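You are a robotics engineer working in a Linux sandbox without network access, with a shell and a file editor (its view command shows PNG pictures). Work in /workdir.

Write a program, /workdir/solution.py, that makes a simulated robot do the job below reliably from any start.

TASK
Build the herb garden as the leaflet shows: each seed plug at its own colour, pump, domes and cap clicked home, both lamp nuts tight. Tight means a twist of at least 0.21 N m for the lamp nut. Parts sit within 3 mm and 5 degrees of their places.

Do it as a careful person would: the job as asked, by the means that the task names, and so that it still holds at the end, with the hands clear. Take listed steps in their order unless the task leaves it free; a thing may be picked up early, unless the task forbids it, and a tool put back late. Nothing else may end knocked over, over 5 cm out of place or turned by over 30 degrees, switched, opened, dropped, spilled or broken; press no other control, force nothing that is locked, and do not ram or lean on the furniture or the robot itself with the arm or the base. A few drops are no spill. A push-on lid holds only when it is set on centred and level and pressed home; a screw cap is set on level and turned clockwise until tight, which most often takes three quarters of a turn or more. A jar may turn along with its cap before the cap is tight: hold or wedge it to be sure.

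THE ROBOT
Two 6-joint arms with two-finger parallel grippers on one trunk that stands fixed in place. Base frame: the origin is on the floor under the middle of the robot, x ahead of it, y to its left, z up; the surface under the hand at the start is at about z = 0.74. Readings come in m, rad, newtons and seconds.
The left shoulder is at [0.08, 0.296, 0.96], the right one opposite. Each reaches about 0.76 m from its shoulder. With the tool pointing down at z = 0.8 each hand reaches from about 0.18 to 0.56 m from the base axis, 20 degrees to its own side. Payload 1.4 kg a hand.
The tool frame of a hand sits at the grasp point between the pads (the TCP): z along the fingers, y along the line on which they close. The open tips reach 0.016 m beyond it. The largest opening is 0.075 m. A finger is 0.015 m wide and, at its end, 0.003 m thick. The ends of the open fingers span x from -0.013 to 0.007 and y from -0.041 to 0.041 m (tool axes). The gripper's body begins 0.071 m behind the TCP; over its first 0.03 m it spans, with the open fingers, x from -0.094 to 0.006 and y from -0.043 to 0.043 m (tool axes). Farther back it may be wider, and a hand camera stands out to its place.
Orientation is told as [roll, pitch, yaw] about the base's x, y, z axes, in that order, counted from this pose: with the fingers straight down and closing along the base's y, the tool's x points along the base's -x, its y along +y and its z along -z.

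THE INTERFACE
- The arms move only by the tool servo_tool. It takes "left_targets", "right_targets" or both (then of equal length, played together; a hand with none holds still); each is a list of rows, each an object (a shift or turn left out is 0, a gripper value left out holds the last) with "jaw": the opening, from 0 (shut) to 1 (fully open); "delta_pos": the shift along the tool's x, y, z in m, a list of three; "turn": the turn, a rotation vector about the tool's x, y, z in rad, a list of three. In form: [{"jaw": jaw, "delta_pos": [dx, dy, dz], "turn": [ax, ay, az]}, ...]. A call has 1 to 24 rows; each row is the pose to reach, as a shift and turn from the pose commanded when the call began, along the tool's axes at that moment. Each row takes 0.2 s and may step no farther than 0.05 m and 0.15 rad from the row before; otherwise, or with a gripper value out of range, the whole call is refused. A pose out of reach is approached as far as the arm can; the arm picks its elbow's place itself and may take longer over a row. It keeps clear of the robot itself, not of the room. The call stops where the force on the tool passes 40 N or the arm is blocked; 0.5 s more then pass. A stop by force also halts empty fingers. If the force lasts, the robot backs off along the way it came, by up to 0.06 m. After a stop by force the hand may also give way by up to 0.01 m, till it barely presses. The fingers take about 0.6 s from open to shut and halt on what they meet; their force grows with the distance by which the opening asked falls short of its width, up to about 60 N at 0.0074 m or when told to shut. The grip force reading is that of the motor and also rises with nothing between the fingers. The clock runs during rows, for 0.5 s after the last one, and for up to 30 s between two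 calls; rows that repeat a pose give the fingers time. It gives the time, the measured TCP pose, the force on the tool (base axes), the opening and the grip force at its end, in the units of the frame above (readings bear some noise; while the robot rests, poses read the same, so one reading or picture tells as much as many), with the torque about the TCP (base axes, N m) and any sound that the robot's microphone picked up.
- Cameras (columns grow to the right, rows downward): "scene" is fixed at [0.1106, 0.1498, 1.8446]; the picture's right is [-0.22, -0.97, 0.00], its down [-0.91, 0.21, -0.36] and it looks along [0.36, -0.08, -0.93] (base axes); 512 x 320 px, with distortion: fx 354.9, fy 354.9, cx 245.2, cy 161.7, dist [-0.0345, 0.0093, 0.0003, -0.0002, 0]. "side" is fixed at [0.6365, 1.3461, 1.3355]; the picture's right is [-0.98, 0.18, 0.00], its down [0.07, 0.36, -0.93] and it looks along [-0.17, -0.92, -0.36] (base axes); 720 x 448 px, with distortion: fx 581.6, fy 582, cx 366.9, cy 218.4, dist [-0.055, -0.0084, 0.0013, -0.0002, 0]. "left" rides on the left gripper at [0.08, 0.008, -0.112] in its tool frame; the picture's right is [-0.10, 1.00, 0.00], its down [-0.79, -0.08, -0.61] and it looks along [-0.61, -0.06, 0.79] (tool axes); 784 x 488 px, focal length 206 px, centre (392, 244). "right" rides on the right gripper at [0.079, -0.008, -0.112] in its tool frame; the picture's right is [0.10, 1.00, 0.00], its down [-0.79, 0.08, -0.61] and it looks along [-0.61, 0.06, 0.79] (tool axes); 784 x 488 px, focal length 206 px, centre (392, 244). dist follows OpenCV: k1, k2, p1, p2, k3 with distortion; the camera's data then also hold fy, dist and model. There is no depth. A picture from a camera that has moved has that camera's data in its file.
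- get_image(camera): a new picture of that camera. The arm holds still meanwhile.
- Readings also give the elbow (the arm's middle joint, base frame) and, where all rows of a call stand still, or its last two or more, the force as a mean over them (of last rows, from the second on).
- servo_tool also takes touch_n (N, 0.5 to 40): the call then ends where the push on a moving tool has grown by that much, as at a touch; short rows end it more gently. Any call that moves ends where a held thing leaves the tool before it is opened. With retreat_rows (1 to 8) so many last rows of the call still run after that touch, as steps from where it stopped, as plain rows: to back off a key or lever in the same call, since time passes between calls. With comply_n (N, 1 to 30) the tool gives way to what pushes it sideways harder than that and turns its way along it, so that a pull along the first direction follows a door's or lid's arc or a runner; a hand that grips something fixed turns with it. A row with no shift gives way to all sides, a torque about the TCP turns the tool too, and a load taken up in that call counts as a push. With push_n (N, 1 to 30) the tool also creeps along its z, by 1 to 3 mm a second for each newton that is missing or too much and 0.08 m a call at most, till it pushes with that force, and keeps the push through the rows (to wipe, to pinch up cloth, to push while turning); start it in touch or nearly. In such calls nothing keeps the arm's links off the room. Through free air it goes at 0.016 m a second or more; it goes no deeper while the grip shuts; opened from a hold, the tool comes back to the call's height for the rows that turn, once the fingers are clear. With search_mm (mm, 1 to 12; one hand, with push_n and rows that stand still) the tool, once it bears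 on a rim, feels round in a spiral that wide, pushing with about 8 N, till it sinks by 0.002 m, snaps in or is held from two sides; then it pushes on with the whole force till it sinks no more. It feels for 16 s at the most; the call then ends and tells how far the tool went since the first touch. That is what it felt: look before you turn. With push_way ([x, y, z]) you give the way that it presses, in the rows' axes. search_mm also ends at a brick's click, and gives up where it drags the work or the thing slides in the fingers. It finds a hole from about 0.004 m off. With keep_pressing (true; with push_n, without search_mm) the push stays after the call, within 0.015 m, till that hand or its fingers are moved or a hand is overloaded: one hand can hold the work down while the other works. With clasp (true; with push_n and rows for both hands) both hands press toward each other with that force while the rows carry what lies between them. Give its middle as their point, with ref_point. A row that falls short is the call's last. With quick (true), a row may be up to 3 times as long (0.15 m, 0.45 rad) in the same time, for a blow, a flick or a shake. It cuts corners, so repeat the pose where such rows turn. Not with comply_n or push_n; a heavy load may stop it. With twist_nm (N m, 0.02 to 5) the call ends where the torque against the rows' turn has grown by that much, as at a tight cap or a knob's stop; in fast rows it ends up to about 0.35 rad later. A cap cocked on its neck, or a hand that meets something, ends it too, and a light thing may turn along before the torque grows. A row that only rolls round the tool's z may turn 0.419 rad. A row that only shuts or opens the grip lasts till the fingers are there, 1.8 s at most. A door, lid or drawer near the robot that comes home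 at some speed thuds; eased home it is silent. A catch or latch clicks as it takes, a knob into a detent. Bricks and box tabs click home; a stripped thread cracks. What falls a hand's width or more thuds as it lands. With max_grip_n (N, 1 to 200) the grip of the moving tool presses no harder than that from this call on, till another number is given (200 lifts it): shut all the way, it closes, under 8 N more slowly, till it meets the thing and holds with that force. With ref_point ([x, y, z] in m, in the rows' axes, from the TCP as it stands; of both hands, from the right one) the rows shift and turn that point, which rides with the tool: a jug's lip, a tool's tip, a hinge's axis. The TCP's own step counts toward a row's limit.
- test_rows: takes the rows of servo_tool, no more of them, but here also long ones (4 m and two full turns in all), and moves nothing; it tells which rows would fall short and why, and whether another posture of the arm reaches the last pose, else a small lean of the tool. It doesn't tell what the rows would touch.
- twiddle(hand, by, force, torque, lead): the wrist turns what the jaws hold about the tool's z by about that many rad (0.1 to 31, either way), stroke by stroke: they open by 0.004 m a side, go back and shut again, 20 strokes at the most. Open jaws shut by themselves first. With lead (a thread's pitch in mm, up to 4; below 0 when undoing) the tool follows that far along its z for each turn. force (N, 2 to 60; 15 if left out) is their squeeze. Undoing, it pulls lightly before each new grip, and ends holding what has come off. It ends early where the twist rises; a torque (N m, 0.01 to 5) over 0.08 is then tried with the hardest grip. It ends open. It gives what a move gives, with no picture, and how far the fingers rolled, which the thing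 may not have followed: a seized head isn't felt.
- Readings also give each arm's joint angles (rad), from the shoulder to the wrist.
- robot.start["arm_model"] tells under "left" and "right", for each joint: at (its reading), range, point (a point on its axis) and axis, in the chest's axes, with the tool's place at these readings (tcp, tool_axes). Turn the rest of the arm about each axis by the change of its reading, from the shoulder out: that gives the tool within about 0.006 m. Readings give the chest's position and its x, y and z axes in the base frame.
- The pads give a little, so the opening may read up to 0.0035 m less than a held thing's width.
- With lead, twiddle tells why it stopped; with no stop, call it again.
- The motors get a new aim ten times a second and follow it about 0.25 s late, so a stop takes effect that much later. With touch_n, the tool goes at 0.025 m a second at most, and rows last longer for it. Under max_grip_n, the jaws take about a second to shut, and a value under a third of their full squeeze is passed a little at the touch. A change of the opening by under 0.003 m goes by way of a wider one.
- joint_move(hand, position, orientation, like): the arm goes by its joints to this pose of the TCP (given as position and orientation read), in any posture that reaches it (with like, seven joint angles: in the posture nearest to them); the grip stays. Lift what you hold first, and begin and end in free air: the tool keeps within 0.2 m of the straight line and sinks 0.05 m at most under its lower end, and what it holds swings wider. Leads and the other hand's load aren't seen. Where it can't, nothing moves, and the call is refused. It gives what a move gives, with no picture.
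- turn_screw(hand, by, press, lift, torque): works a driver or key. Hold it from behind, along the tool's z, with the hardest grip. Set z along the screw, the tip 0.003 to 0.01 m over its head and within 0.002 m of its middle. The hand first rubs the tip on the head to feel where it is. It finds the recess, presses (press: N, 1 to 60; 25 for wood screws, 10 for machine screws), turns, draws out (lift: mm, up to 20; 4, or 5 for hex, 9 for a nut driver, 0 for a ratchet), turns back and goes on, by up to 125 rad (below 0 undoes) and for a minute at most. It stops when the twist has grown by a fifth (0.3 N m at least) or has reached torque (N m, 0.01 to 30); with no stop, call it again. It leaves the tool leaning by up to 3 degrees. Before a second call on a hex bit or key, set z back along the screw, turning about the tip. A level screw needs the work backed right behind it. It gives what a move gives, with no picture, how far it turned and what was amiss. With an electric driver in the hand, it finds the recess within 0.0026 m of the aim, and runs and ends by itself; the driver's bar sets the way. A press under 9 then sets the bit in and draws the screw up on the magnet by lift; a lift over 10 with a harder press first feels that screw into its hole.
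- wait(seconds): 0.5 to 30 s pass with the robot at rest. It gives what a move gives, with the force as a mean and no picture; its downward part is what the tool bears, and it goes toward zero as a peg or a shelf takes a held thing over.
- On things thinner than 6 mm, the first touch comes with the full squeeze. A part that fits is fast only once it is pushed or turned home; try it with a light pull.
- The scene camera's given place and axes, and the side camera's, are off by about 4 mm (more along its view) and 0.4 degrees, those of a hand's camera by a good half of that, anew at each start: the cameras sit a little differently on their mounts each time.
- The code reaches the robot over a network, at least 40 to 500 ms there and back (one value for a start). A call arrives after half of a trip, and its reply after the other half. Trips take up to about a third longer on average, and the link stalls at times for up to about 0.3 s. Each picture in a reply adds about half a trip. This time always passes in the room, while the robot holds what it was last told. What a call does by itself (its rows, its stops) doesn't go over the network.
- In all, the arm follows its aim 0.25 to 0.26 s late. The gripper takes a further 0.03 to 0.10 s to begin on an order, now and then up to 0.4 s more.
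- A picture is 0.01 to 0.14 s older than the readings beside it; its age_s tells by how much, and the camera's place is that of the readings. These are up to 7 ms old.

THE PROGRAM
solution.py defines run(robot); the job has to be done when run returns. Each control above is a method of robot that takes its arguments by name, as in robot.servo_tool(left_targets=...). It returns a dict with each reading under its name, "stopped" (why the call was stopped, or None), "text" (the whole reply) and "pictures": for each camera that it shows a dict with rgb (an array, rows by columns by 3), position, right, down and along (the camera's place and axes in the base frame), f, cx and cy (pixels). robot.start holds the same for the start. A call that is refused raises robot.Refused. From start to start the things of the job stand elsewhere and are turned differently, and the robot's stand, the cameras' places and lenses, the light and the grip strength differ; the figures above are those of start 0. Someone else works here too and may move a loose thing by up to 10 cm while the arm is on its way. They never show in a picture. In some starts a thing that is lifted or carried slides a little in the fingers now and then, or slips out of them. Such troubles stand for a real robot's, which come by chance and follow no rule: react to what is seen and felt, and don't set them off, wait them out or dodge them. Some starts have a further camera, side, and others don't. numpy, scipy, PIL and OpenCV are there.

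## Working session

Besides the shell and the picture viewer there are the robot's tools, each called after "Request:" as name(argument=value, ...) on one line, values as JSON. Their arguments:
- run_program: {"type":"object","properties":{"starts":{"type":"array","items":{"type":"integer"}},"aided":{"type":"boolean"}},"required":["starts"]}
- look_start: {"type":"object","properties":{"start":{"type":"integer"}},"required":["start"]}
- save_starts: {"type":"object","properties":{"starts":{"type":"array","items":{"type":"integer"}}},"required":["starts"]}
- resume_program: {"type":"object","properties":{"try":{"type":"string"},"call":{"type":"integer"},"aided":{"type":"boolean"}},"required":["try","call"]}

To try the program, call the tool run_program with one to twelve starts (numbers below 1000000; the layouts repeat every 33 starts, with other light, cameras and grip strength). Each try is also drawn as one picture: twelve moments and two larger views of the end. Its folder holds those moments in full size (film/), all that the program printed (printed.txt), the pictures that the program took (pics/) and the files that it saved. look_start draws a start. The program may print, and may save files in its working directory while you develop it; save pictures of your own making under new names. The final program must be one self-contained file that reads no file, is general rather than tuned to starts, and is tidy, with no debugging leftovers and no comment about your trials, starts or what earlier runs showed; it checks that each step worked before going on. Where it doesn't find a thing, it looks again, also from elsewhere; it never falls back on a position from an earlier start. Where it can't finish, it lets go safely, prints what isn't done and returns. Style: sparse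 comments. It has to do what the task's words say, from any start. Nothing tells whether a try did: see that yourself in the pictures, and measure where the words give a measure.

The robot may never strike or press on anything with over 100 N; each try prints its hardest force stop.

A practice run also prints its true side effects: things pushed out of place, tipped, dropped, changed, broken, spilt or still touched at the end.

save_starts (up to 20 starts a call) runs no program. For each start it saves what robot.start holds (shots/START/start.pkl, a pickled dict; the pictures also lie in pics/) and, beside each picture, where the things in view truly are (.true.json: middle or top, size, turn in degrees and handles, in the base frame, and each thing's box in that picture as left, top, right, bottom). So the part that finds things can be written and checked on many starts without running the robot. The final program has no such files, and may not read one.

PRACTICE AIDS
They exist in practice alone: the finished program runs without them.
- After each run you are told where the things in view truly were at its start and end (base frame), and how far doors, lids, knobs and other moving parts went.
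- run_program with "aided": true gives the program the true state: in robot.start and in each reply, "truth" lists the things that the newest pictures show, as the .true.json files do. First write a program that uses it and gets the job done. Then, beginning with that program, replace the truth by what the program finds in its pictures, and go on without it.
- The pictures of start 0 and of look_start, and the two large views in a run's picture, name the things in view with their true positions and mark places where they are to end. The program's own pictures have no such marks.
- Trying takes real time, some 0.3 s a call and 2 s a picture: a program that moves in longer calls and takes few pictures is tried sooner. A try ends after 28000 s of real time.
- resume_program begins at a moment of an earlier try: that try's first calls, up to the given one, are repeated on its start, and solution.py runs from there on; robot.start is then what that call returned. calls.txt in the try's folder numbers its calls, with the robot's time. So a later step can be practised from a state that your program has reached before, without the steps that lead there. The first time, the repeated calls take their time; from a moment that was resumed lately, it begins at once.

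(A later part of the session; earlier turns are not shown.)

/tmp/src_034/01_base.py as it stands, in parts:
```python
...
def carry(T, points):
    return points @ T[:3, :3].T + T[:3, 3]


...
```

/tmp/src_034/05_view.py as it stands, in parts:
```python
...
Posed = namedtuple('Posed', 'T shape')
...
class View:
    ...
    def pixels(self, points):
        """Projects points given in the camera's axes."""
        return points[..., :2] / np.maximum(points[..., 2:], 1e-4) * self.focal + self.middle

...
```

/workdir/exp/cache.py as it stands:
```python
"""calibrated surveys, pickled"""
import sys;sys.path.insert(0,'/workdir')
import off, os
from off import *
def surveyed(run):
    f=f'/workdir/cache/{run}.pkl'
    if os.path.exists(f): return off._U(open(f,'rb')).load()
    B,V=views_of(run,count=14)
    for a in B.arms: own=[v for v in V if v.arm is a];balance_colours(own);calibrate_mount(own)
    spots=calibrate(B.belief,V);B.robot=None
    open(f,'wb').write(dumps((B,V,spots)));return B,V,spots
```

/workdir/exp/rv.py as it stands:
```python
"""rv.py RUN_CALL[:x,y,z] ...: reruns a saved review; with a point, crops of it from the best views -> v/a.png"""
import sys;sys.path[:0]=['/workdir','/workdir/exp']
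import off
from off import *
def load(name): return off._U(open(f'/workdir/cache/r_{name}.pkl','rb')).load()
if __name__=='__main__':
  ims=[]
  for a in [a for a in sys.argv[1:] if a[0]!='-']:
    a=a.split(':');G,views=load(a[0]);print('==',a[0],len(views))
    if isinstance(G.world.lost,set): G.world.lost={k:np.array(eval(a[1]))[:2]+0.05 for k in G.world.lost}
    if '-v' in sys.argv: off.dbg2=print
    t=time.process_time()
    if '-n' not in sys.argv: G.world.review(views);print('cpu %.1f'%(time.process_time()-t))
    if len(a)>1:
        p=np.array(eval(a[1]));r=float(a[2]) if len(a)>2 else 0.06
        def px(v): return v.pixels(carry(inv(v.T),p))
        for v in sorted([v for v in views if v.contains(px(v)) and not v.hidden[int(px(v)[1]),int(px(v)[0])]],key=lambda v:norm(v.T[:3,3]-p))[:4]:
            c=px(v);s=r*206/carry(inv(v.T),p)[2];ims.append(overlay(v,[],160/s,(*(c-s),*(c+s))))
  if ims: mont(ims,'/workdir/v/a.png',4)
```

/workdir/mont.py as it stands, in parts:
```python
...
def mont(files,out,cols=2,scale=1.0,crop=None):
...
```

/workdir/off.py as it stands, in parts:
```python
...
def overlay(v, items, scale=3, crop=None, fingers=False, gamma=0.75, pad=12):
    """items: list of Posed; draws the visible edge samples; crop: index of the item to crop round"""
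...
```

```bash
cd /workdir; for s in 264 267 273 291; do echo == $s; sed -n '/DROPPED/,$p' runs/044_start$s/dbg.txt | grep -E "DROPPED|pick|MISHAP|found|gone|gripped|set down|stretch|reconsid" | cut -c1-175 | head -44; done
```

```text
== 264
[50 97s] DROPPED pump left [0.323 0.161 0.8  ]
[52 101s] MISHAP in hand a move was stopped
[55 103s] set down pump [0.325 0.162 0.756]
[61 110s] pick cap left lean 10 cost 1.3 [0.406 0.093 0.74 ]
[65 116s] gripped cap [-1.0999999999999968] spare 26
[67 118s] set down cap [0.425 0.475 0.74 ]
[73 128s] pick nut left lean 10 cost 1.8 [0.4   0.025 0.74 ]
[78 141s] gripped nut [-2.700000000000001] spare 26
[80 142s] set down nut [0.325 0.465 0.74 ]
[86 153s] pick nut right lean 10 cost 1.7 [ 0.425 -0.029  0.74 ]
[91 166s] gripped nut [-2.6000000000000014] spare 26
[93 168s] set down nut [ 0.435 -0.375  0.74 ]
[105 190s] gripped tank [0.10000000000000286, -0.1999999999999988] spare 26
[111 199s] pick pump left lean 10 cost 1.2 [0.32  0.166 0.756]
[118 215s] gripped pump [-0.6000000000000033] spare 26
[121 220s] DROPPED pump left [0.407 0.091 0.892]
[123 224s] MISHAP in hand a move was stopped
[124 225s] MISHAP pump a move was stopped
[149 260s] found pump [0.424 0.371 0.757] 0.26 90
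[156 284s] reconsidered pump was 0.10 [('0.31', [-0.1, -0.0, 1.0]), ('0.31', [-0.1, -0.0, 1.0]), ('0.24', [-0.1, 0.0, 1.0]), ('0.24', [-0.0, 0.0, 1.0]), ('0.23', [-1.0, -0.1, 
[156 284s] pick pump left lean 10 cost 0.6 [0.424 0.355 0.742]
[158 290s] MISHAP pump the pump is not where it was seen
[182 323s] gone pump
[182 323s] found pump [0.472 0.362 0.739] 0.25 0
[189 346s] reconsidered pump was 0.16 [('0.22', [-0.0, 0.0, 1.0]), ('0.21', [-0.0, 0.0, 1.0]), ('0.20', [-0.1, 0.0, 1.0]), ('0.16', [-0.0, 0.0, 1.0]), ('0.17', [-0.0, 0.0, 1.0
[189 346s] MISHAP pump no pump is to be found
[213 383s] found pump [0.484 0.184 0.747] 0.21 0
[220 408s] reconsidered pump was 0.07 [('0.12', [0.0, 0.0, 1.0]), ('0.10', [0.0, 0.0, 1.0]), ('0.07', [-0.0, 0.0, 1.0]), ('0.06', [-0.0, -0.1, 1.0]), ('0.07', [-0.1, 0.0, 1.0]
[220 408s] MISHAP pump no pump is to be found
[244 445s] found pump [0.458 0.181 0.748] 0.61 0
[251 467s] reconsidered pump was 0.12 [('0.12', [-0.0, -0.0, 1.0]), ('0.13', [-0.0, -0.0, 1.0]), ('0.13', [-0.0, -0.0, 1.0]), ('0.13', [-0.0, -0.0, 1.0]), ('0.12', [0.0, -0.0,
[251 467s] MISHAP pump no pump is to be found
[275 503s] found pump [0.437 0.355 0.761] 0.29 90
[283 528s] reconsidered pump was 0.12 [('0.20', [-0.1, -0.0, 1.0]), ('0.18', [-0.1, -0.0, 1.0]), ('0.20', [0.1, -1.0, 0.1]), ('0.22', [-0.1, -0.0, 1.0]), ('0.25', [1.0, 0.0, -
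[283 528s] MISHAP pump no pump is to be found
[307 566s] found pump [0.41  0.354 0.76 ] 0.29 90
[314 588s] reconsidered pump was 0.11 [('0.19', [-0.1, -0.0, 1.0]), ('0.20', [1.0, -0.1, 0.1]), ('0.16', [-0.0, 0.0, 1.0]), ('0.15', [0.0, 0.1, 1.0]), ('0.14', [0.0, 0.1, 1.0]
[314 588s] MISHAP pump no pump is to be found
[338 624s] found pump [0.429 0.373 0.756] 0.22 90
[346 649s] reconsidered pump was 0.13 [('0.20', [0.0, -0.1, 1.0]), ('0.17', [-0.0, -0.0, 1.0]), ('0.20', [-1.0, -0.0, 0.0]), ('0.17', [-0.0, 0.0, 1.0]), ('0.16', [0.0, 0.0, 1.
[346 649s] MISHAP pump no pump is to be found
[370 687s] found pump [0.455 0.358 0.756] 0.20 90
[377 710s] reconsidered pump was 0.15 [('0.23', [1.0, 0.1, 0.1]), ('0.21', [1.0, 0.0, 0.2]), ('0.21', [1.0, 0.0, 0.2]), ('0.22', [-1.0, -0.1, -0.1]), ('0.22', [-0.1, 1.0, -0.2
[377 710s] MISHAP pump no pump is to be found
== 267
[59 119s] DROPPED pump left [0.306 0.127 0.809]
[61 124s] MISHAP in hand a move was stopped
[62 124s] MISHAP tank within reach a move was stopped
[87 161s] found pump [0.311 0.124 0.755] 0.63 0
[94 186s] reconsidered pump was 0.70 [('0.73', [-0.0, -0.0, 1.0]), ('0.70', [-0.0, -0.0, 1.0]), ('0.71', [-0.0, -0.0, 1.0]), ('0.70', [-0.0, -0.0, 1.0]), ('0.70', [-0.0, -0.0,
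[94 186s] pick cap left lean 10 cost 1.4 [0.384 0.103 0.74 ]
[100 204s] gripped cap [-0.5999999999999963] spare 26
[102 205s] set down cap [0.475 0.425 0.74 ]
[108 214s] pick nut right lean 10 cost 2.4 [ 0.441 -0.087  0.74 ]
[113 227s] gripped nut [-2.999999999999999] spare 26
[115 229s] set down nut [ 0.335 -0.505  0.74 ]
[122 242s] pick nut left lean 10 cost 1.8 [ 0.37  -0.031  0.74 ]
[128 258s] gripped nut [-3.0999999999999983] spare 26
[130 259s] set down nut [0.355 0.225 0.74 ]
[142 279s] gripped tank [-0.1999999999999988, 0.0] spare 26
[148 288s] pick pump right lean 10 cost 1.8 [0.31  0.125 0.756]
[154 304s] gripped pump [-0.7000000000000062] spare 17
[157 311s] DROPPED pump right [ 0.41  -0.008  0.892]
[159 315s] MISHAP in hand a move was stopped
[160 316s] MISHAP pump a move was stopped
[185 353s] found pump [ 0.41  -0.014  0.761] 0.36 90
[193 380s] reconsidered pump was 0.22 [('0.47', [-0.0, -0.0, -1.0]), ('0.46', [-0.0, -0.0, -1.0]), ('0.46', [-0.0, -0.0, -1.0]), ('0.46', [-0.0, -0.0, -1.0]), ('0.46', [-0.0, 
[193 380s] MISHAP pump there is no place to set the pump down
[218 430s] MISHAP pump there is no place to set the pump down
[242 474s] MISHAP pump there is no place to set the pump down
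[266 519s] MISHAP pump there is no place to set the pump down
[290 564s] MISHAP pump there is no place to set the pump down
[314 608s] MISHAP pump there is no place to set the pump down
[338 652s] MISHAP pump there is no place to set the pump down
[362 696s] MISHAP pump there is no place to set the pump down
== 273
[45 90s] DROPPED pump left [0.332 0.154 0.85 ]
[47 94s] MISHAP in hand a move was stopped
[48 95s] MISHAP tank within reach a move was stopped
[73 130s] found pump [0.334 0.099 0.755] 0.43 90
[81 155s] reconsidered pump was 0.64 [('0.69', [-0.6, -0.8, -0.0]), ('0.69', [-0.6, -0.8, -0.0]), ('0.69', [-0.6, -0.8, 0.0]), ('0.69', [-0.6, -0.8, -0.0]), ('0.64', [0.6, 0.8
[81 155s] pick pump right lean 280 cost 0.2 [0.354 0.122 0.755]
[90 178s] gripped pump [-0.5000000000000073] spare 26
[92 179s] set down pump [0.25  0.108 0.772]
[98 187s] pick cap left lean 10 cost 1.1 [0.349 0.187 0.74 ]
[106 205s] gripped cap [-1.1999999999999997] spare 26
[108 207s] set down cap [0.345 0.575 0.74 ]
[114 216s] pick nut left lean 10 cost 1.8 [0.405 0.088 0.74 ]
[120 229s] gripped nut [-2.3999999999999995] spare 26
[122 230s] set down nut [0.265 0.605 0.74 ]
[129 242s] pick nut right lean 10 cost 1.7 [0.349 0.012 0.74 ]
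[135 257s] gripped nut [-2.9] spare 26
[137 259s] set down nut [ 0.345 -0.435  0.74 ]
[153 289s] gripped tank [-0.2999999999999947, 0.0] spare 26
[159 297s] pick pump left lean 57 cost 2.9 [0.253 0.106 0.772]
[164 312s] gripped pump [-0.5000000000000073] spare 26
[166 313s] set down pump [0.254 0.07  0.756]
[167 316s] DROPPED pump left [0.248 0.086 0.838]
[169 320s] MISHAP in hand a move was stopped
[170 321s] MISHAP pump a move was stopped
[195 356s] found pump [0.396 0.364 0.757] 0.30 90
[202 380s] reconsidered pump was 0.18 [('0.33', [-1.0, -0.1, -0.1]), ('0.31', [1.0, 0.0, 0.1]), ('0.33', [-1.0, -0.1, -0.1]), ('0.33', [-1.0, -0.1, -0.1]), ('0.30', [1.0, 0.0,
[202 380s] MISHAP pump there is no place to set the pump down
[226 421s] stretch [-0.01  -0.002  0.009] [ 0.17   0.603  1.932  0.443 -0.056 -0.201]
[226 421s] pick pump left lean None cost 2.5 [0.425 0.36  0.757]
[229 428s] MISHAP pump the pump is not where it was seen
[253 461s] gone pump
[253 461s] found pump [0.397 0.364 0.757] 0.30 90
[261 487s] reconsidered pump was 0.22 [('0.26', [1.0, -0.0, 0.1]), ('0.26', [-0.0, 1.0, -0.1]), ('0.23', [-0.0, 0.0, 1.0]), ('0.22', [-0.0, 0.0, 1.0]), ('0.28', [0.0, 0.2, -1.
[261 487s] MISHAP pump no pump is to be found
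[285 523s] found pump [0.472 0.376 0.745] 0.26 1
[292 545s] reconsidered pump was 0.25 [('0.25', [-0.0, -0.0, 1.0]), ('0.31', [1.0, 0.0, 0.1]), ('0.24', [-0.1, -0.0, 1.0]), ('0.25', [1.0, 0.0, 0.0]), ('0.25', [1.0, 0.0, 0.0]
[292 545s] MISHAP pump no pump is to be found
[316 580s] found pump [0.411 0.372 0.74 ] 0.32 0
[323 601s] reconsidered pump was 0.16 [('0.27', [-1.0, -0.1, 0.0]), ('0.22', [0.0, -0.0, 1.0]), ('0.24', [-0.4, -0.9, 0.0]), ('0.24', [-1.0, -0.1, 0.0]), ('0.22', [0.0, 0.1, 1
[323 601s] MISHAP pump no pump is to be found
[347 639s] found pump [0.456 0.376 0.758] 0.28 90
[354 659s] reconsidered pump was 0.17 [('0.22', [-0.0, 1.0, 0.0]), ('0.22', [-0.0, 1.0, 0.0]), ('0.19', [-0.1, -0.0, 1.0]), ('0.22', [-0.0, 1.0, 0.0]), ('0.22', [-1.0, 0.2, -0
[354 659s] MISHAP pump no pump is to be found
[378 697s] found pump [0.411 0.379 0.762] 0.23 90
== 291
[158 295s] DROPPED pump left [0.342 0.013 0.801]
[160 299s] MISHAP in hand a move was stopped
[163 301s] set down pump [0.343 0.012 0.755]
[169 307s] pick cap right lean 10 cost 1.5 [ 0.493 -0.059  0.74 ]
[174 321s] gripped cap [-1.0000000000000009] spare 26
[176 322s] set down cap [ 0.385 -0.545  0.74 ]
[183 335s] pick nut right lean 10 cost 1.8 [ 0.493 -0.217  0.74 ]
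[187 345s] gripped nut [-3.3000000000000007] spare 26
[189 347s] set down nut [ 0.495 -0.405  0.74 ]
[195 355s] pick nut right lean 30 cost 3.2 [ 0.483 -0.147  0.74 ]
[199 365s] gripped nut [-2.9] spare 26
[201 367s] set down nut [0.365 0.225 0.74 ]
[214 390s] gripped tank [-0.09999999999999593, -0.2999999999999947] spare 26
[219 397s] pick pump right lean 10 cost 0.1 [0.342 0.02  0.756]
[224 408s] gripped pump [-0.3999999999999976] spare 26
[227 413s] DROPPED pump right [ 0.444 -0.009  0.87 ]
[229 417s] MISHAP in hand a move was stopped
[230 418s] MISHAP pump a move was stopped
[255 454s] found pump [0.52  0.242 0.74 ] 0.38 0
[262 478s] reconsidered pump was 0.19 [('0.19', [-0.0, 0.1, 1.0]), ('0.18', [1.0, -0.2, 0.1]), ('0.15', [0.0, 0.1, 1.0]), ('0.15', [-0.1, 0.0, 1.0]), ('0.15', [0.0, 0.0, 1.0])
[262 478s] MISHAP pump no pump is to be found
[286 515s] found pump [ 0.437 -0.004  0.751] 0.29 1
[293 540s] reconsidered pump was 0.48 [('0.48', [-0.3, 0.0, 1.0]), ('0.47', [-0.3, 0.0, 1.0]), ('0.46', [-0.3, 0.0, 1.0]), ('0.46', [-0.3, 0.0, 1.0]), ('0.46', [-0.3, 0.0, 1.0
[293 540s] MISHAP pump the pump cannot be gripped where it is
[317 577s] gone pump
[317 577s] found pump [ 0.454 -0.001  0.764] 0.32 90
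[324 601s] reconsidered pump was 0.55 [('0.53', [-0.2, 0.0, 1.0]), ('0.53', [-0.2, 0.0, 1.0]), ('0.52', [-0.2, 0.0, 1.0]), ('0.52', [-0.2, 0.0, 1.0]), ('0.55', [-1.0, -0.1, -0
[324 601s] MISHAP pump the pump cannot be gripped where it is
[348 638s] gone pump
[348 638s] found pump [0.509 0.243 0.756] 0.32 90
[356 662s] reconsidered pump was 0.15 [('0.15', [1.0, -0.1, 0.0]), ('0.16', [0.1, -1.0, 0.0]), ('0.19', [0.3, 0.9, 0.1]), ('0.15', [0.3, 0.9, 0.1]), ('0.14', [0.9, -0.3, -0.0]
[356 662s] MISHAP pump no pump is to be found
[380 700s] found pump [0.456 0.    0.763] 0.27 90
[388 726s] reconsidered pump was 0.41 [('0.41', [-1.0, -0.1, -0.1]), ('0.37', [-0.2, 0.0, 1.0]), ('0.37', [-0.2, 0.0, 1.0]), ('0.37', [-0.2, 0.0, 1.0]), ('0.37', [-0.2, 0.1, 1
[388 726s] pick pump right lean 260 cost 3.4 [ 0.456 -0.001  0.767]
[399 756s] gripped pump [-0.5000000000000073] spare 26
[401 758s] MISHAP in hand the pump cannot be brought there in this grip
[404 761s] MISHAP in hand the pump cannot be brought there in this grip
[407 764s] MISHAP in hand the pump cannot be brought there in this grip
[408 765s] MISHAP pump the pump cannot be brought there in this grip
[410 768s] set down pump [ 0.343 -0.603  0.756]
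[445 822s] pick cap right lean 10 cost 1.3 [ 0.386 -0.548  0.74 ]
[451 836s] gripped cap [-1.1999999999999997] spare 26
[453 837s] set down cap [ 0.405 -0.545  0.74 ]
```

```bash
cd /workdir && cat exp/rep.py see.py; sed -n '/^\[244 /,/^\[252 /p' runs/044_start264/dbg.txt | cut -c1-200 | head -30; cat src/05_view.py | sed -n 60,200p
```

```text
"""rep.py RUN CALL...: replays the run's own program and saves (G, views[, thing]) before the review/reconsider at these calls -> cache/r_RUN_CALL.pkl"""
import sys,os,re,glob,pickle,cv2
run=sys.argv[1];calls=sorted(map(int,sys.argv[2:]));D=f'/workdir/runs/{run}'
os.chdir(D);g={'__name__':'sol'};exec(compile(open(D+'/solution.py').read(),'sol','exec'),g)
for k in [k for k in g if k.startswith('dbg')]: g[k]=lambda *a:None
src=open('/workdir/off.py').read();exec(src[src.index('def readlog'):src.index('def views_of')])
saved=[(int(m[1]),m[2]) for m in re.finditer(r'\[(\d+) \d+s\] SAVED (.*)',open(D+'/dbg.txt').read()) if m[2]!='cleared' and int(m[1])<calls[0]]
class Rp(Replay):
    t=property(lambda s:next(s.L[k][2]['time_s'] for k in range(s.n,-1,-1) if 'time_s' in s.L[k][2]))
R=Rp(run);g['_REC']=R
R.n,name=saved[-1];G=g['load_state'](run,name,R)
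if 'Dropper' in g:
    drops={int(m[1]):m[2] for m in re.finditer(r'\[(\d+) \d+s\] DROPPED \w+ (\w+)',open(D+'/dbg.txt').read())};play=g['Gardener'].play
    def p(s,ways,width=None,**o):
        if R.n+1 not in drops: return play(s,ways,width,**o)
        arm=getattr(s,drops[R.n+1]);k=len(R.L[R.n+1][1][arm.side+'_targets']);play(s,{a:w[:k] for a,w in ways.items()})
        play(s,{arm:[arm.aim]*2},arm.width+0.012)
        if arm.held.kind=='bar': play(s,{arm:[arm.aim]*3})
        play(s,{arm:[arm.aim]*8},0);return False
    g['Dropper'].play=p
def hook(f):
    def h(s,*a):
        if R.n in calls:
            c=G.__class__;G.__class__=g['Gardener'];G.robot=None;open(f'/workdir/cache/r_{run}_{R.n}.pkl','wb').write(g['dumps']((G,*a)));G.robot=R;G.__class__=c;print('saved',run,R.n)
        if R.n>=calls[-1]: sys.exit()
        return f(s,*a)
    return h
W=g['World'];W.review=hook(W.review);W.reconsider=hook(W.reconsider)
G.build()
"""see.py RUN CALL[:kind[:radius_px]] ... [-n no overlay]: the pictures of these calls with the believed edges"""
from off import *
def load_views(run):
    f = open(f'/workdir/runs/{run}/views.pkl', 'rb'); D = {}
    while True:
        try: e = pickle.load(f); D[e[0]] = e
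        except EOFError: return D
class V_(View):
    T = None
    def __init__(s, R, e):
        n, side, s.T, P, s.width, bal, s.things = e; N = namedtuple('N', 'T balance'); s.posture = s.arm = N(P, bal); s.hands = [(s.posture, hand(s.width))]
        s.rgb = np.ascontiguousarray(cv2.imread(R.files[n])[..., ::-1]); p = R.L[n][2]['pictures'][side]; s.focal = p['f']; s.middle = np.array([p['cx'], p['cy']]) - 0.5
        s.lens = np.array([[s.focal, 0, s.middle[0]], [0, s.focal, s.middle[1]], [0, 0, 1]])
if __name__ == '__main__':
    run = glob.glob(f'/workdir/runs/{sys.argv[1]}')[0].split('/')[-1]; R = Replay(run); D = load_views(run); ims = []
    for a in sys.argv[2:]:
        if a == '-n': continue
        a = a.split(':'); v = V_(R, D[min(D, key=lambda n: abs(n - int(a[0])))])
        items = [Posed(T, SHAPES[k]) for k, T, _ in v.things if v.shows(T, SHAPES[k])] * ('-n' not in sys.argv)
        if len(a) == 1: ims.append(overlay(v, items, 1)); continue
        k, T, _ = max((t for t in v.things if t[0] == a[1]), key=lambda t: t[2] - norm(t[1][:3, 3] - v.posture.T[:3, 3])); r = int(a[2]) if len(a) > 2 else 60
        c = v.pixels(carry(inv(v.T) @ T, np.array(eval(a[3])) * MM if len(a) > 3 else SHAPES[k].centre)); ims.append(overlay(v, items, 200 / r, (*(c - r), *(c + r))))
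    mont(ims, '/workdir/v/a.png', min(len(ims), 2 if ims[0].shape[1] > 500 else 3 if len(ims) != 4 else 4))
[244 445s] in its seat? 0.007976342880690948
[244 445s] found pump [0.458 0.181 0.748] 0.61 0
[244 445s] TOUR missing []
[251 467s] reconsidered pump was 0.12 [('0.12', [-0.0, -0.0, 1.0]), ('0.13', [-0.0, -0.0, 1.0]), ('0.13', [-0.0, -0.0, 1.0]), ('0.13', [-0.0, -0.0, 1.0]), ('0.12', [0.0, -0.0, 1.0]), ('0.12', [-0.0, -
[251 467s] MISHAP pump no pump is to be found
[275 503s] in its seat? 0.010715192968421404
[275 503s] found pump [0.437 0.355 0.761] 0.29 90
[275 503s] TOUR missing []
[283 528s] reconsidered pump was 0.12 [('0.20', [-0.1, -0.0, 1.0]), ('0.18', [-0.1, -0.0, 1.0]), ('0.20', [0.1, -1.0, 0.1]), ('0.22', [-0.1, -0.0, 1.0]), ('0.25', [1.0, 0.0, -0.1]), ('0.21', [1.0, -0.
[283 528s] MISHAP pump no pump is to be found
[307 566s] in its seat? 0.010225434820614724
[307 566s] found pump [0.41  0.354 0.76 ] 0.29 90
[307 566s] TOUR missing []
[314 588s] reconsidered pump was 0.11 [('0.19', [-0.1, -0.0, 1.0]), ('0.20', [1.0, -0.1, 0.1]), ('0.16', [-0.0, 0.0, 1.0]), ('0.15', [0.0, 0.1, 1.0]), ('0.14', [0.0, 0.1, 1.0]), ('0.15', [-0.1, 0.0, 1
[314 588s] MISHAP pump no pump is to be found
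[338 624s] in its seat? 0.010947505837993341
[338 624s] found pump [0.429 0.373 0.756] 0.22 90
[338 624s] TOUR missing []
[346 649s] reconsidered pump was 0.13 [('0.20', [0.0, -0.1, 1.0]), ('0.17', [-0.0, -0.0, 1.0]), ('0.20', [-1.0, -0.0, 0.0]), ('0.17', [-0.0, 0.0, 1.0]), ('0.16', [0.0, 0.0, 1.0]), ('0.18', [-0.1, 0.0,
[346 649s] MISHAP pump no pump is to be found
[370 687s] in its seat? 0.009511975014097245
[370 687s] found pump [0.455 0.358 0.756] 0.20 90
[370 687s] TOUR missing []
[377 710s] reconsidered pump was 0.15 [('0.23', [1.0, 0.1, 0.1]), ('0.21', [1.0, 0.0, 0.2]), ('0.21', [1.0, 0.0, 0.2]), ('0.22', [-1.0, -0.1, -0.1]), ('0.22', [-0.1, 1.0, -0.2]), ('0.21', [-1.0, -0.1,
[377 710s] MISHAP pump no pump is to be found
[382 722s] cpu 118.885015766
        """Projects points given in the camera's axes."""
        return points[..., :2] / np.maximum(points[..., 2:], 1e-4) * self.focal + self.middle

    def rays(self, pixels):
        flat = (pixels - self.middle) / self.focal
        return unit(np.concatenate([flat, np.ones_like(flat[..., :1])], axis=-1))

    def contains(self, pixels):
        return (np.abs(pixels - self.middle) < self.middle - 4).all(-1)

    def shows(self, T, shape):
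        return self.contains(self.pixels(carry(inv(self.T) @ T, np.vstack([shape.centre, shape.corners])))).any()

    def colours(self, pixels):
        return cv2.remap(self.rgb, pixels.astype(np.float32), None, cv2.INTER_LINEAR,
                         borderMode=cv2.BORDER_REPLICATE) * self.arm.balance


class Outline:
    """The edges that a view should show of one shape, with the step in colour across each."""

    def __init__(self, view, T, shape, others):
        self.view, camera = view, view.T
        self.to_camera = inv(camera)
        self.samples = shape.edges(carry(inv(T), camera[:3, 3]))
        points, pixels, normals, length = self.project(T)
        run = np.cumsum(length * view.contains(pixels))
        kept = np.diff(run // max(2.5, run[-1] / 700), prepend=0) > 0
        probes = pixels[kept] + normals[kept] * np.reshape([-1.6, -0.1, 0.1, 1.6], (4, 1, 1))
        depth, colour, owner = cast([Posed(T, shape)] + others, camera[:3, 3],
                                    view.rays(probes.reshape(-1, 2)) @ camera[:3, :3].T)
        depth, colour, owner = depth.reshape(4, -1), colour.reshape(4, -1, 3) @ VIVID, owner.reshape(4, -1)
        behind = depth / norm(points[kept], axis=1) - 1
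        step = colour[2] - colour[1]
        crowded = np.maximum(norm(colour[0] - colour[1], axis=1), norm(colour[3] - colour[2], axis=1))
        contour = behind[1:3].max(0) > 0.01
        seen = ((behind[1:3].max(0) > -0.003) & ((owner == 0) | (behind > -0.02)).all(0) & (owner[1:3] == 0).any(0)
                & ~(crowded > 15 + 0.6 * norm(step, axis=1)) & (contour | (not shape.smooth)))
        self.index = np.flatnonzero(kept)[seen]
        self.samples, self.step = self.samples[self.index], step[seen]
        self.contrast = norm(self.step, axis=1)
        shading = 0.1 * (norm(colour[1], axis=1) * contour)[seen]
        self.weight = np.clip(np.nan_to_num(self.contrast + shading, nan=60) / 80, 0.1, 1)

    def project(self, T):
        C = self.to_camera @ T
        points = carry(C, self.samples[:, :3])
        pixels = self.view.pixels(points)
        along = self.view.pixels(points + self.samples[:, 3:] @ C[:3, :3].T) - pixels
        return points, pixels, unit(along)[:, ::-1] * (1, -1), norm(along, axis=1)

    def sensitivity(self, T):
        """Pixels by which each sample moves across its edge for a small change of the pose."""
        points, _, normals, _ = self.project(T)
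        slope = np.c_[normals, -(normals * points[:, :2]).sum(1) / points[:, 2]] * self.view.focal / points[:, 2:]
        slope = slope @ (self.to_camera @ T)[:3, :3]
        return np.c_[slope, cross(self.samples[:, :3], slope)]

    def peaks(self, T, reach):
        """Strength (0 to 1) and exact place of the picture's edges along each sample's normal."""
        _, pixels, normals, _ = self.project(T)
        offsets = np.arange(-reach - 2, reach + 3)
        track = pixels[:, None] + offsets[:, None] * normals[:, None]
        strip = sum(self.view.colours(track + side * normals[:, None, ::-1] * (1, -1)) for side in (-1, 0, 1))
        slope = (strip[:, 2:] - strip[:, :-2]) @ VIVID / 6
        size, signed = norm(slope, axis=2), (slope @ unit(np.nan_to_num(self.step))[:, :, None])[..., 0]
        response = np.where((self.contrast > 50)[:, None], np.maximum(1.5 * signed - 0.5 * size, 0), size)
        before, here, after = response[:, :-2], response[:, 1:-1], response[:, 2:]
        floor = 3.2 + 0.04 * np.nan_to_num(self.contrast, nan=20)[:, None]
        strength = ((here > before) & (here >= after)) * here ** 3 / (here ** 3 + floor ** 3)
        return strength, offsets[2:-2] + np.clip((after - before) / (np.abs(4 * here - 2 * before - 2 * after) + 1e-6), -1, 1)


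DRAWS = np.random.default_rng(1).normal(size=(1200, 6))


def search(J, strength, weight, lengthwise):
    """The whitened change of pose that lays most samples onto edges; few of them fix it lengthwise."""
    spread, reach = np.median(norm(J, axis=1)), strength.shape[1] // 2
    offsets, draws = np.arange(2 * reach + 1), DRAWS[:1200 if spread > 3 else 300]
    cloud = 1.3 * draws
    for scale in (0.25, 0.1, 0.04, 0.02):
        blur = max(0.8, scale * spread)
        table = np.minimum(strength @ np.exp(-((offsets - offsets[:, None]) / blur) ** 2 / 2), 1)
        cells = np.clip(cloud @ J.T + reach + 0.5, 0, 2 * reach).astype(int) + np.arange(len(J)) * len(offsets)
        score = table.take(cells) @ weight / weight.sum() - 0.006 * (cloud ** 2).sum(1)
        best = cloud[np.argsort(-score)[:10]]
        cloud = np.tile(best, (30, 1)) + scale * DRAWS[-300:]
        cloud = np.vstack([cloud, best[0] + np.outer(np.linspace(-3, 3, 61), lengthwise)])
    return best[0]


def fit(views, T, shape, covariance, others):
    """Lays a shape onto the edges in the views, starting from an uncertain pose."""
    values, axes = np.linalg.eigh(covariance)
    L, z, drawn = axes * np.sqrt(np.maximum(values, 0)), np.zeros(6), None
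    for stage in range(3):
        now = T @ small(L @ z)
        if drawn is None or np.abs(J @ (z - drawn)).mean() > 1:
            outlines = [Outline(view, now, shape, [p for p in view.robot() if p.shape is not shape] + others)
                        for view in views]
            outlines, drawn = [o for o in outlines if len(o.samples)], z
            if sum(o.weight.sum() for o in outlines) < 4:
                return Match(T)
        full = np.vstack([o.sensitivity(now) for o in outlines])
        J, weight = full @ L, np.concatenate([o.weight for o in outlines])
        reach = int(np.clip(3 * norm(J, axis=1).max() + 1, 3, 45)) if stage == 0 else 3
        strength, place = map(np.vstack, zip(*[o.peaks(now, reach) for o in outlines]))
        if stage == 0:
            lengthwise = unit(np.linalg.pinv(L, 1e-6)[:, shape.levers.argmin()])
            z = search(J, strength, weight, lengthwise) if reach > 4 else z
            continue
        start = z
        for sigma in (1.3, 1.0, 0.8) if stage == 1 else (0.8, 0.7, 0.7):
            miss = place - (J @ (z - start))[:, None]
            share = strength * np.exp(-(miss / sigma) ** 2 / 2)
            share *= (weight / (0.2 + share.sum(1)) / 0.5 ** 2)[:, None]
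            firmness, force = share.sum(1), (share * place).sum(1)
            z = start + np.linalg.solve(J.T * firmness @ J + np.eye(6), J.T @ force - start)
    support = (strength * np.exp(-(miss / 1.2) ** 2 / 2)).max(1) @ weight / weight.sum()
    # Bright faces seem to swell or shrink; that is solved for and dropped.
    full = np.c_[full, np.concatenate([np.tanh(np.nan_to_num(o.step).sum(1) / 100) for o in outlines])]
    H, b = full.T * firmness @ full, full.T @ force
    swell = H[:6, 6] / (H[6, 6] + 1 / 0.15 ** 2)
    information, pull = H[:6, :6] - np.outer(swell, H[6, :6]), b[:6] - swell * b[6]
    return Match(T @ small(L @ z), support, weight.sum(), z @ z, information, pull + information @ L @ start)


def observe(view, T, jacobian, shape, others, least=SEEN):
    """Measures one shape in one view and, if it is there, corrects the belief."""
    belief = view.posture.belief
    J = adjoint(inv(T)) @ (jacobian - view.jacobian())
    jitter = 0.1 + 150 * norm(T[:3, 3] - view.T[:3, 3]) / view.focal
    noise = np.diag((jitter * shape.millimetre) ** 2)
    match = fit([view], T, shape, 2 * belief.spread(J) + noise, others)
    if match.surprise > SURPRISING:
        return match._replace(support=0)
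    if match.support > least:
        damping = inv(np.eye(6) + match.information @ noise)
        belief.update(J, damping @ match.information, damping @ match.pull)
    return match
```

```bash
cd /workdir && (timeout 500 python exp/rep.py 044_start264 149 182 244 251 & timeout 500 python exp/rep.py 044_start291 255 286 293 324; wait; timeout 300 python exp/rep.py 044_start267 185 193) 2>&1 | tail -12
```

```text
  File "/workdir/exp/rep.py", line 15, in p
    if R.n+1 not in drops: return play(s,ways,width,**o)
                                  ~~~~^^^^^^^^^^^^^^^^^^
  File "sol", line 1426, in play
  File "<string>", line 15, in call
AssertionError: (293, 'get_image', 'servo_tool')
saved 044_start264 149
saved 044_start264 182
saved 044_start264 244
saved 044_start264 251
saved 044_start267 185
saved 044_start267 193
```

```bash
cd /workdir && cat > t_.py <<'E'
import sys;sys.path[:0]=['/workdir/exp']
from rv import *
ims=[]
for n in ('044_start264_251','044_start267_193'):
    G,t,views=load(n)
    for v in views:
        c=v.pixels(carry(inv(v.T),t.middle));s=90;ims.append(overlay(v,[Posed(t.T,t.shape)],200/s,(*(c-s),*(c+s))))
mont(ims,'v/a.png',3)
E
timeout 100 python t_.py; for c in 044_start264_149 044_start264_182; do timeout 200 python exp/rv.py -v $c 2>&1 | awk '/^pump/{c=$NF} /support/{s=$0} /score/{if($2>0.12)print c,s,$2} /found|==/{print}' | cut -c1-170; done
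```

```text
== 044_start264_149 14
0.2643424     pump [0.5193 0.3626 0.7407] support 0.27 alike 0.62 amount 96 0.15653248624559313
0.24925342     pump [0.4176 0.3542 0.7426] support 0.30 alike 0.75 amount 74 0.21136469541726013
0.23785962     pump [0.4702 0.3612 0.7402] support 0.31 alike 0.71 amount 83 0.20883755701038462
0.21202464     pump [0.352  0.3594 0.7431] support 0.24 alike 0.70 amount 146 0.16210504873939638
0.24824579     pump [0.4042 0.3769 0.7641] support 0.19 alike 0.67 amount 101 0.12118710715843961
0.22999938     pump [0.3594 0.3655 0.7616] support 0.27 alike 0.63 amount 120 0.162744789282722
0.30871224     pump [0.5183 0.3641 0.7609] support 0.29 alike 0.61 amount 101 0.16690840787330902
0.26429227     pump [0.5455 0.383  0.7638] support 0.29 alike 0.44 amount 152 0.1226279201952104
0.2628057     pump [0.4519 0.3442 0.758 ] support 0.20 alike 0.68 amount 110 0.12667551115861583
0.2643424     pump [0.5193 0.3626 0.7407] support 0.27 alike 0.62 amount 96 0.15653248624559313
0.24925342     pump [0.4176 0.3542 0.7426] support 0.30 alike 0.75 amount 74 0.21136469541726013
0.23785962     pump [0.4702 0.3612 0.7402] support 0.31 alike 0.71 amount 83 0.20883755701038462
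0.21202464     pump [0.352  0.3594 0.7431] support 0.24 alike 0.70 amount 146 0.16210504873939638
0.24824579     pump [0.4042 0.3769 0.7641] support 0.19 alike 0.67 amount 101 0.12118710715843961
0.22999938     pump [0.3594 0.3655 0.7616] support 0.27 alike 0.63 amount 120 0.162744789282722
0.30871224     pump [0.5183 0.3641 0.7609] support 0.29 alike 0.61 amount 101 0.16690840787330902
0.26429227     pump [0.5455 0.383  0.7638] support 0.29 alike 0.44 amount 152 0.1226279201952104
0.2628057     pump [0.4519 0.3442 0.758 ] support 0.20 alike 0.68 amount 110 0.12667551115861583
0.2521135     pump [0.5196 0.3662 0.7391] support 0.38 alike 0.64 amount 98 0.2289396841519423
0.2400214     pump [0.4175 0.357  0.7447] support 0.30 alike 0.78 amount 97 0.2226169484981437
0.2233776     pump [0.4697 0.3539 0.7427] support 0.24 alike 0.68 amount 92 0.1574021781680845
0.2069391     pump [0.4609 0.3355 0.7436] support 0.28 alike 0.67 amount 107 0.1786987717585356
0.2033078     pump [0.3596 0.3539 0.7418] support 0.24 alike 0.71 amount 120 0.16487408289612285
0.23014078     pump [0.36   0.365  0.7616] support 0.35 alike 0.64 amount 135 0.21459522349193907
0.2285251     pump [0.4576 0.3692 0.7625] support 0.19 alike 0.76 amount 115 0.13883094034049837
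0.22570312     pump [0.4513 0.3393 0.7644] support 0.22 alike 0.59 amount 122 0.12177932879164408
0.21304688     pump [0.4032 0.3576 0.7651] support 0.18 alike 0.74 amount 100 0.1285318284589813
0.30764762     pump [0.5188 0.3647 0.7599] support 0.34 alike 0.62 amount 112 0.2034629813437
0.26709262     pump [0.4865 0.3786 0.7615] support 0.22 alike 0.65 amount 120 0.1336876915534543
0.2507101     pump [0.4477 0.3436 0.7586] support 0.21 alike 0.69 amount 119 0.14020523324611972
0.20215602     pump [0.4813 0.1868 0.7471] support 0.28 alike 0.69 amount 166 0.18733803588956702
0.18702875     pump [0.4227 0.3539 0.7439] support 0.27 alike 0.77 amount 83 0.19349908168951763
0.15343589     pump [ 0.2313 -0.0885  0.7407] support 0.39 alike 0.34 amount 175 0.1253149439646289
0.15015846     pump [ 0.2312 -0.1134  0.7406] support 0.40 alike 0.31 amount 174 0.12018179893944107
0.1975345     pump [0.4729 0.1757 0.7651] support 0.21 alike 0.67 amount 205 0.13686622368057452
0.1885749     pump [0.4317 0.3529 0.76  ] support 0.34 alike 0.80 amount 82 0.2542987049047954
0.17250611     pump [0.4454 0.353  0.761 ] support 0.26 alike 0.67 amount 76 0.16033655268888447
0.15607275     pump [0.4806 0.1927 0.7675] support 0.24 alike 0.62 amount 209 0.14324442421032774
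0.19607814     pump [0.4243 0.3712 0.7568] support 0.37 alike 0.75 amount 75 0.25864941060026025
0.18892883     pump [0.4794 0.2049 0.7632] support 0.29 alike 0.68 amount 171 0.19235288980697077
0.18869726     pump [0.4451 0.3488 0.7581] support 0.22 alike 0.73 amount 89 0.14888074535919857
0.1789901     pump [0.5025 0.3662 0.7589] support 0.29 alike 0.60 amount 107 0.16428430639201738
0.11115059     pump [ 0.2312 -0.0845  0.7409] support 0.40 alike 0.33 amount 172 0.1293736006864819
found pump [0.4243 0.3712 0.7568] 0.26 90
== 044_start264_182 14
0.26430076     pump [0.5206 0.3552 0.7384] support 0.30 alike 0.53 amount 77 0.14798387946809605
0.23879953     pump [0.4707 0.3609 0.7452] support 0.22 alike 0.74 amount 98 0.1546359127188502
0.21598242     pump [0.4607 0.351  0.7403] support 0.36 alike 0.64 amount 82 0.2155421328438213
0.20361634     pump [0.353  0.3589 0.7431] support 0.21 alike 0.70 amount 137 0.14009815840522125
0.24018711     pump [0.4055 0.3731 0.7651] support 0.22 alike 0.71 amount 120 0.15290953626236523
0.23630969     pump [0.4603 0.3627 0.7608] support 0.23 alike 0.75 amount 104 0.1658787268720137
0.30121657     pump [0.546  0.3658 0.7607] support 0.30 alike 0.69 amount 115 0.198860401503714
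0.27482843     pump [0.5144 0.3766 0.7591] support 0.22 alike 0.71 amount 139 0.14910569250443031
0.2700014     pump [0.4553 0.3488 0.7594] support 0.18 alike 0.70 amount 102 0.12086973045159394
0.26430076     pump [0.5206 0.3552 0.7384] support 0.30 alike 0.53 amount 77 0.14798387946809605
0.23879953     pump [0.4707 0.3609 0.7452] support 0.22 alike 0.74 amount 98 0.1546359127188502
0.21598242     pump [0.4607 0.351  0.7403] support 0.36 alike 0.64 amount 82 0.2155421328438213
0.20361634     pump [0.353  0.3589 0.7431] support 0.21 alike 0.70 amount 137 0.14009815840522125
0.24018711     pump [0.4055 0.3731 0.7651] support 0.22 alike 0.71 amount 120 0.15290953626236523
0.23630969     pump [0.4603 0.3627 0.7608] support 0.23 alike 0.75 amount 104 0.1658787268720137
0.30121657     pump [0.546  0.3658 0.7607] support 0.30 alike 0.69 amount 115 0.198860401503714
0.27482843     pump [0.5144 0.3766 0.7591] support 0.22 alike 0.71 amount 139 0.14910569250443031
0.2700014     pump [0.4553 0.3488 0.7594] support 0.18 alike 0.70 amount 102 0.12086973045159394
0.26432127     pump [0.5194 0.3561 0.7387] support 0.31 alike 0.52 amount 91 0.1528089274251916
0.24536878     pump [0.4197 0.355  0.7435] support 0.33 alike 0.77 amount 81 0.12015760162158852
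0.2392117     pump [0.4716 0.3619 0.7393] support 0.36 alike 0.75 amount 85 0.25123781753794105
0.20360985     pump [0.3607 0.3541 0.7415] support 0.24 alike 0.73 amount 121 0.1663854826186204
0.24011727     pump [0.4047 0.3728 0.7657] support 0.22 alike 0.70 amount 119 0.15085998690091887
0.23614031     pump [0.4539 0.3626 0.7617] support 0.25 alike 0.74 amount 104 0.17568014595110187
0.30117065     pump [0.5196 0.3647 0.7614] support 0.23 alike 0.64 amount 102 0.13950477681087
0.27931678     pump [0.5421 0.388  0.7597] support 0.18 alike 0.70 amount 136 0.12308941380363883
0.19928437     pump [0.4822 0.187  0.7463] support 0.32 alike 0.66 amount 204 0.20644972124099237
0.14087114     pump [0.3531 0.3535 0.742 ] support 0.28 alike 0.69 amount 135 0.1858427921040401
0.13520935     pump [0.4624 0.3401 0.7437] support 0.21 alike 0.68 amount 102 0.13888956629856333
0.18973537     pump [0.4341 0.3555 0.763 ] support 0.23 alike 0.77 amount 93 0.16424887966853785
0.16950315     pump [0.4535 0.3513 0.7609] support 0.25 alike 0.71 amount 103 0.17164032029753565
0.16649501     pump [0.4872 0.1939 0.7677] support 0.21 alike 0.62 amount 192 0.1266982590869415
0.14590897     pump [0.3714 0.3543 0.7647] support 0.22 alike 0.59 amount 138 0.12206991445059165
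0.19613461     pump [0.4234 0.3644 0.7612] support 0.36 alike 0.73 amount 98 0.24660178240703465
0.18737876     pump [0.4583 0.3567 0.7556] support 0.35 alike 0.72 amount 88 0.23693460993418905
0.18310109     pump [0.4756 0.2028 0.7628] support 0.30 alike 0.66 amount 194 0.19307980750959194
0.15972994     pump [0.4137 0.3552 0.7575] support 0.20 alike 0.77 amount 116 0.14454037990928822
found pump [0.4716 0.3619 0.7393] 0.25 0
```

View /workdir/v/a.png

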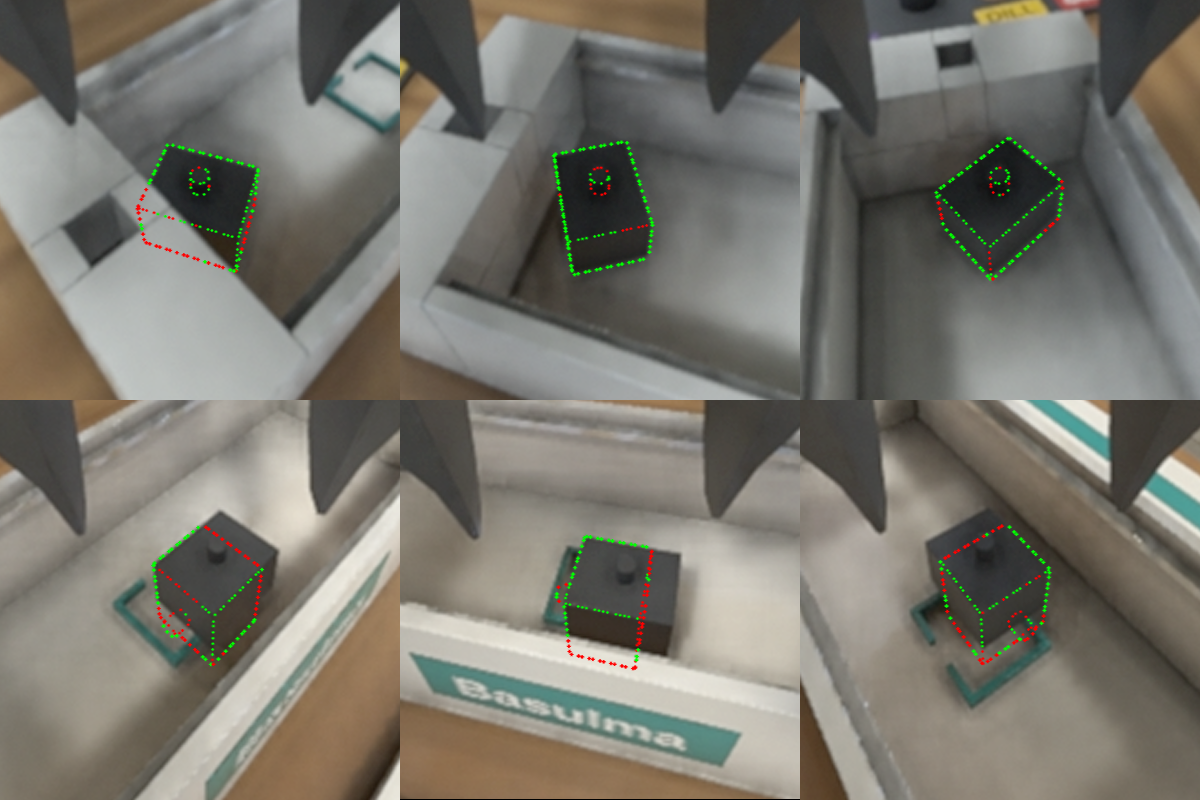

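```bash
cd /workdir && cat exp/det.py; cat exp/layouts.txt | tr '\n' ' '; (time (cat exp/layouts.txt | xargs -P2 -n4 timeout 500 python exp/det.py > /tmp/det0.txt 2>&1)) 2>&1 | grep real; head -5 /tmp/det0.txt | cut -c1-400
```

```text
import sys;sys.path.insert(0,'/workdir')
import off
from off import *
from cache import surveyed
log=[];off.dbg=lambda *a:log.append(a)
off.dbg2=lambda *a:a[0]=='pin' and not a[1] and log.append(('found','NOPIN',0,'0!'))
if '-v' in sys.argv: off.dbg2=print;sys.argv.remove('-v')
for run in sys.argv[1:]:
    B,V,spots=surveyed(run);t1=time.process_time();W=World(B.belief,V);log.clear();W.survey(V,spots)
    B.world=W;open(f'/workdir/cache/w{run}.pkl','wb').write(dumps(B))
    P=[];Q=[];N=[]
    for k,T,t in true_things(int(run.split('start')[1])):
        c=W.all(k)
        if c: f=min(c,key=lambda f:norm(f.middle-t['centre']));P.append(f.middle);Q.append(t['centre']);N.append((k,wrap(yaw_of(f.T)/DEG-t['yaw'],SYMMETRY[k]) if k in SYMMETRY else 0))
    P=np.array(P);Q=np.array(Q);A=cv2.estimateAffinePartial2D(P[:,:2]*1000,Q[:,:2]*1000)[0];E=np.c_[P[:,:2]*1000@A[:,:2].T+A[:,2],P[:,2]*1000]-Q*1000
    print(run[9:],'L%d t%.0f'%(int(run[9:])%33,time.process_time()-t1),'miss',*[k for k in KINDS if W.missing(k)],'| weak',' '.join(l[1][:5]+l[3][1:] for l in log if l[0]=='found' and (l[3]<'0.48' or l[1]=='rack')),*['%.2f,%.2f'%tuple(r.T[:2,3]) for r in W.all('rack')],
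      '| dz %.1f'%np.median(E[:,2]),*['%s%s%s'%(k,e.round().astype(int).tolist() if norm(e)<30 else q[:2],'y%d'%y if abs(y)>2 else '') for (k,y),e,q in zip(N,E,Q) if norm(e)>3 or abs(y)>3],flush=True)
012_start10 012_start4 013_start0 013_start1 013_start21 013_start3 013_start8 022_start35 022_start71 022_start72 024_start106 024_start108 024_start110 024_start111 024_start112 024_start113 024_start114 024_start115 024_start116 024_start117 024_start118 024_start119 025_start121 025_start122 025_start123 025_start124 025_start125 025_start126 025_start127 025_start128 025_start129 025_start130 025_start131 026_start178 real	2m46.816s
10 L10 t9 miss | weak NOPIN! rack.71 0.51,-0.23 | dz -0.1
21 L21 t10 miss | weak rack.95 chive.46 0.45,-0.28 | dz -0.2
4 L4 t9 miss | weak rack.85 chive.47 basil.44 0.42,-0.34 | dz -0.1
3 L3 t10 miss | weak rack.90 0.46,-0.23 | dz 0.0
0 L0 t10 miss | weak rack.80 0.47,-0.17 | dz 0.1
```

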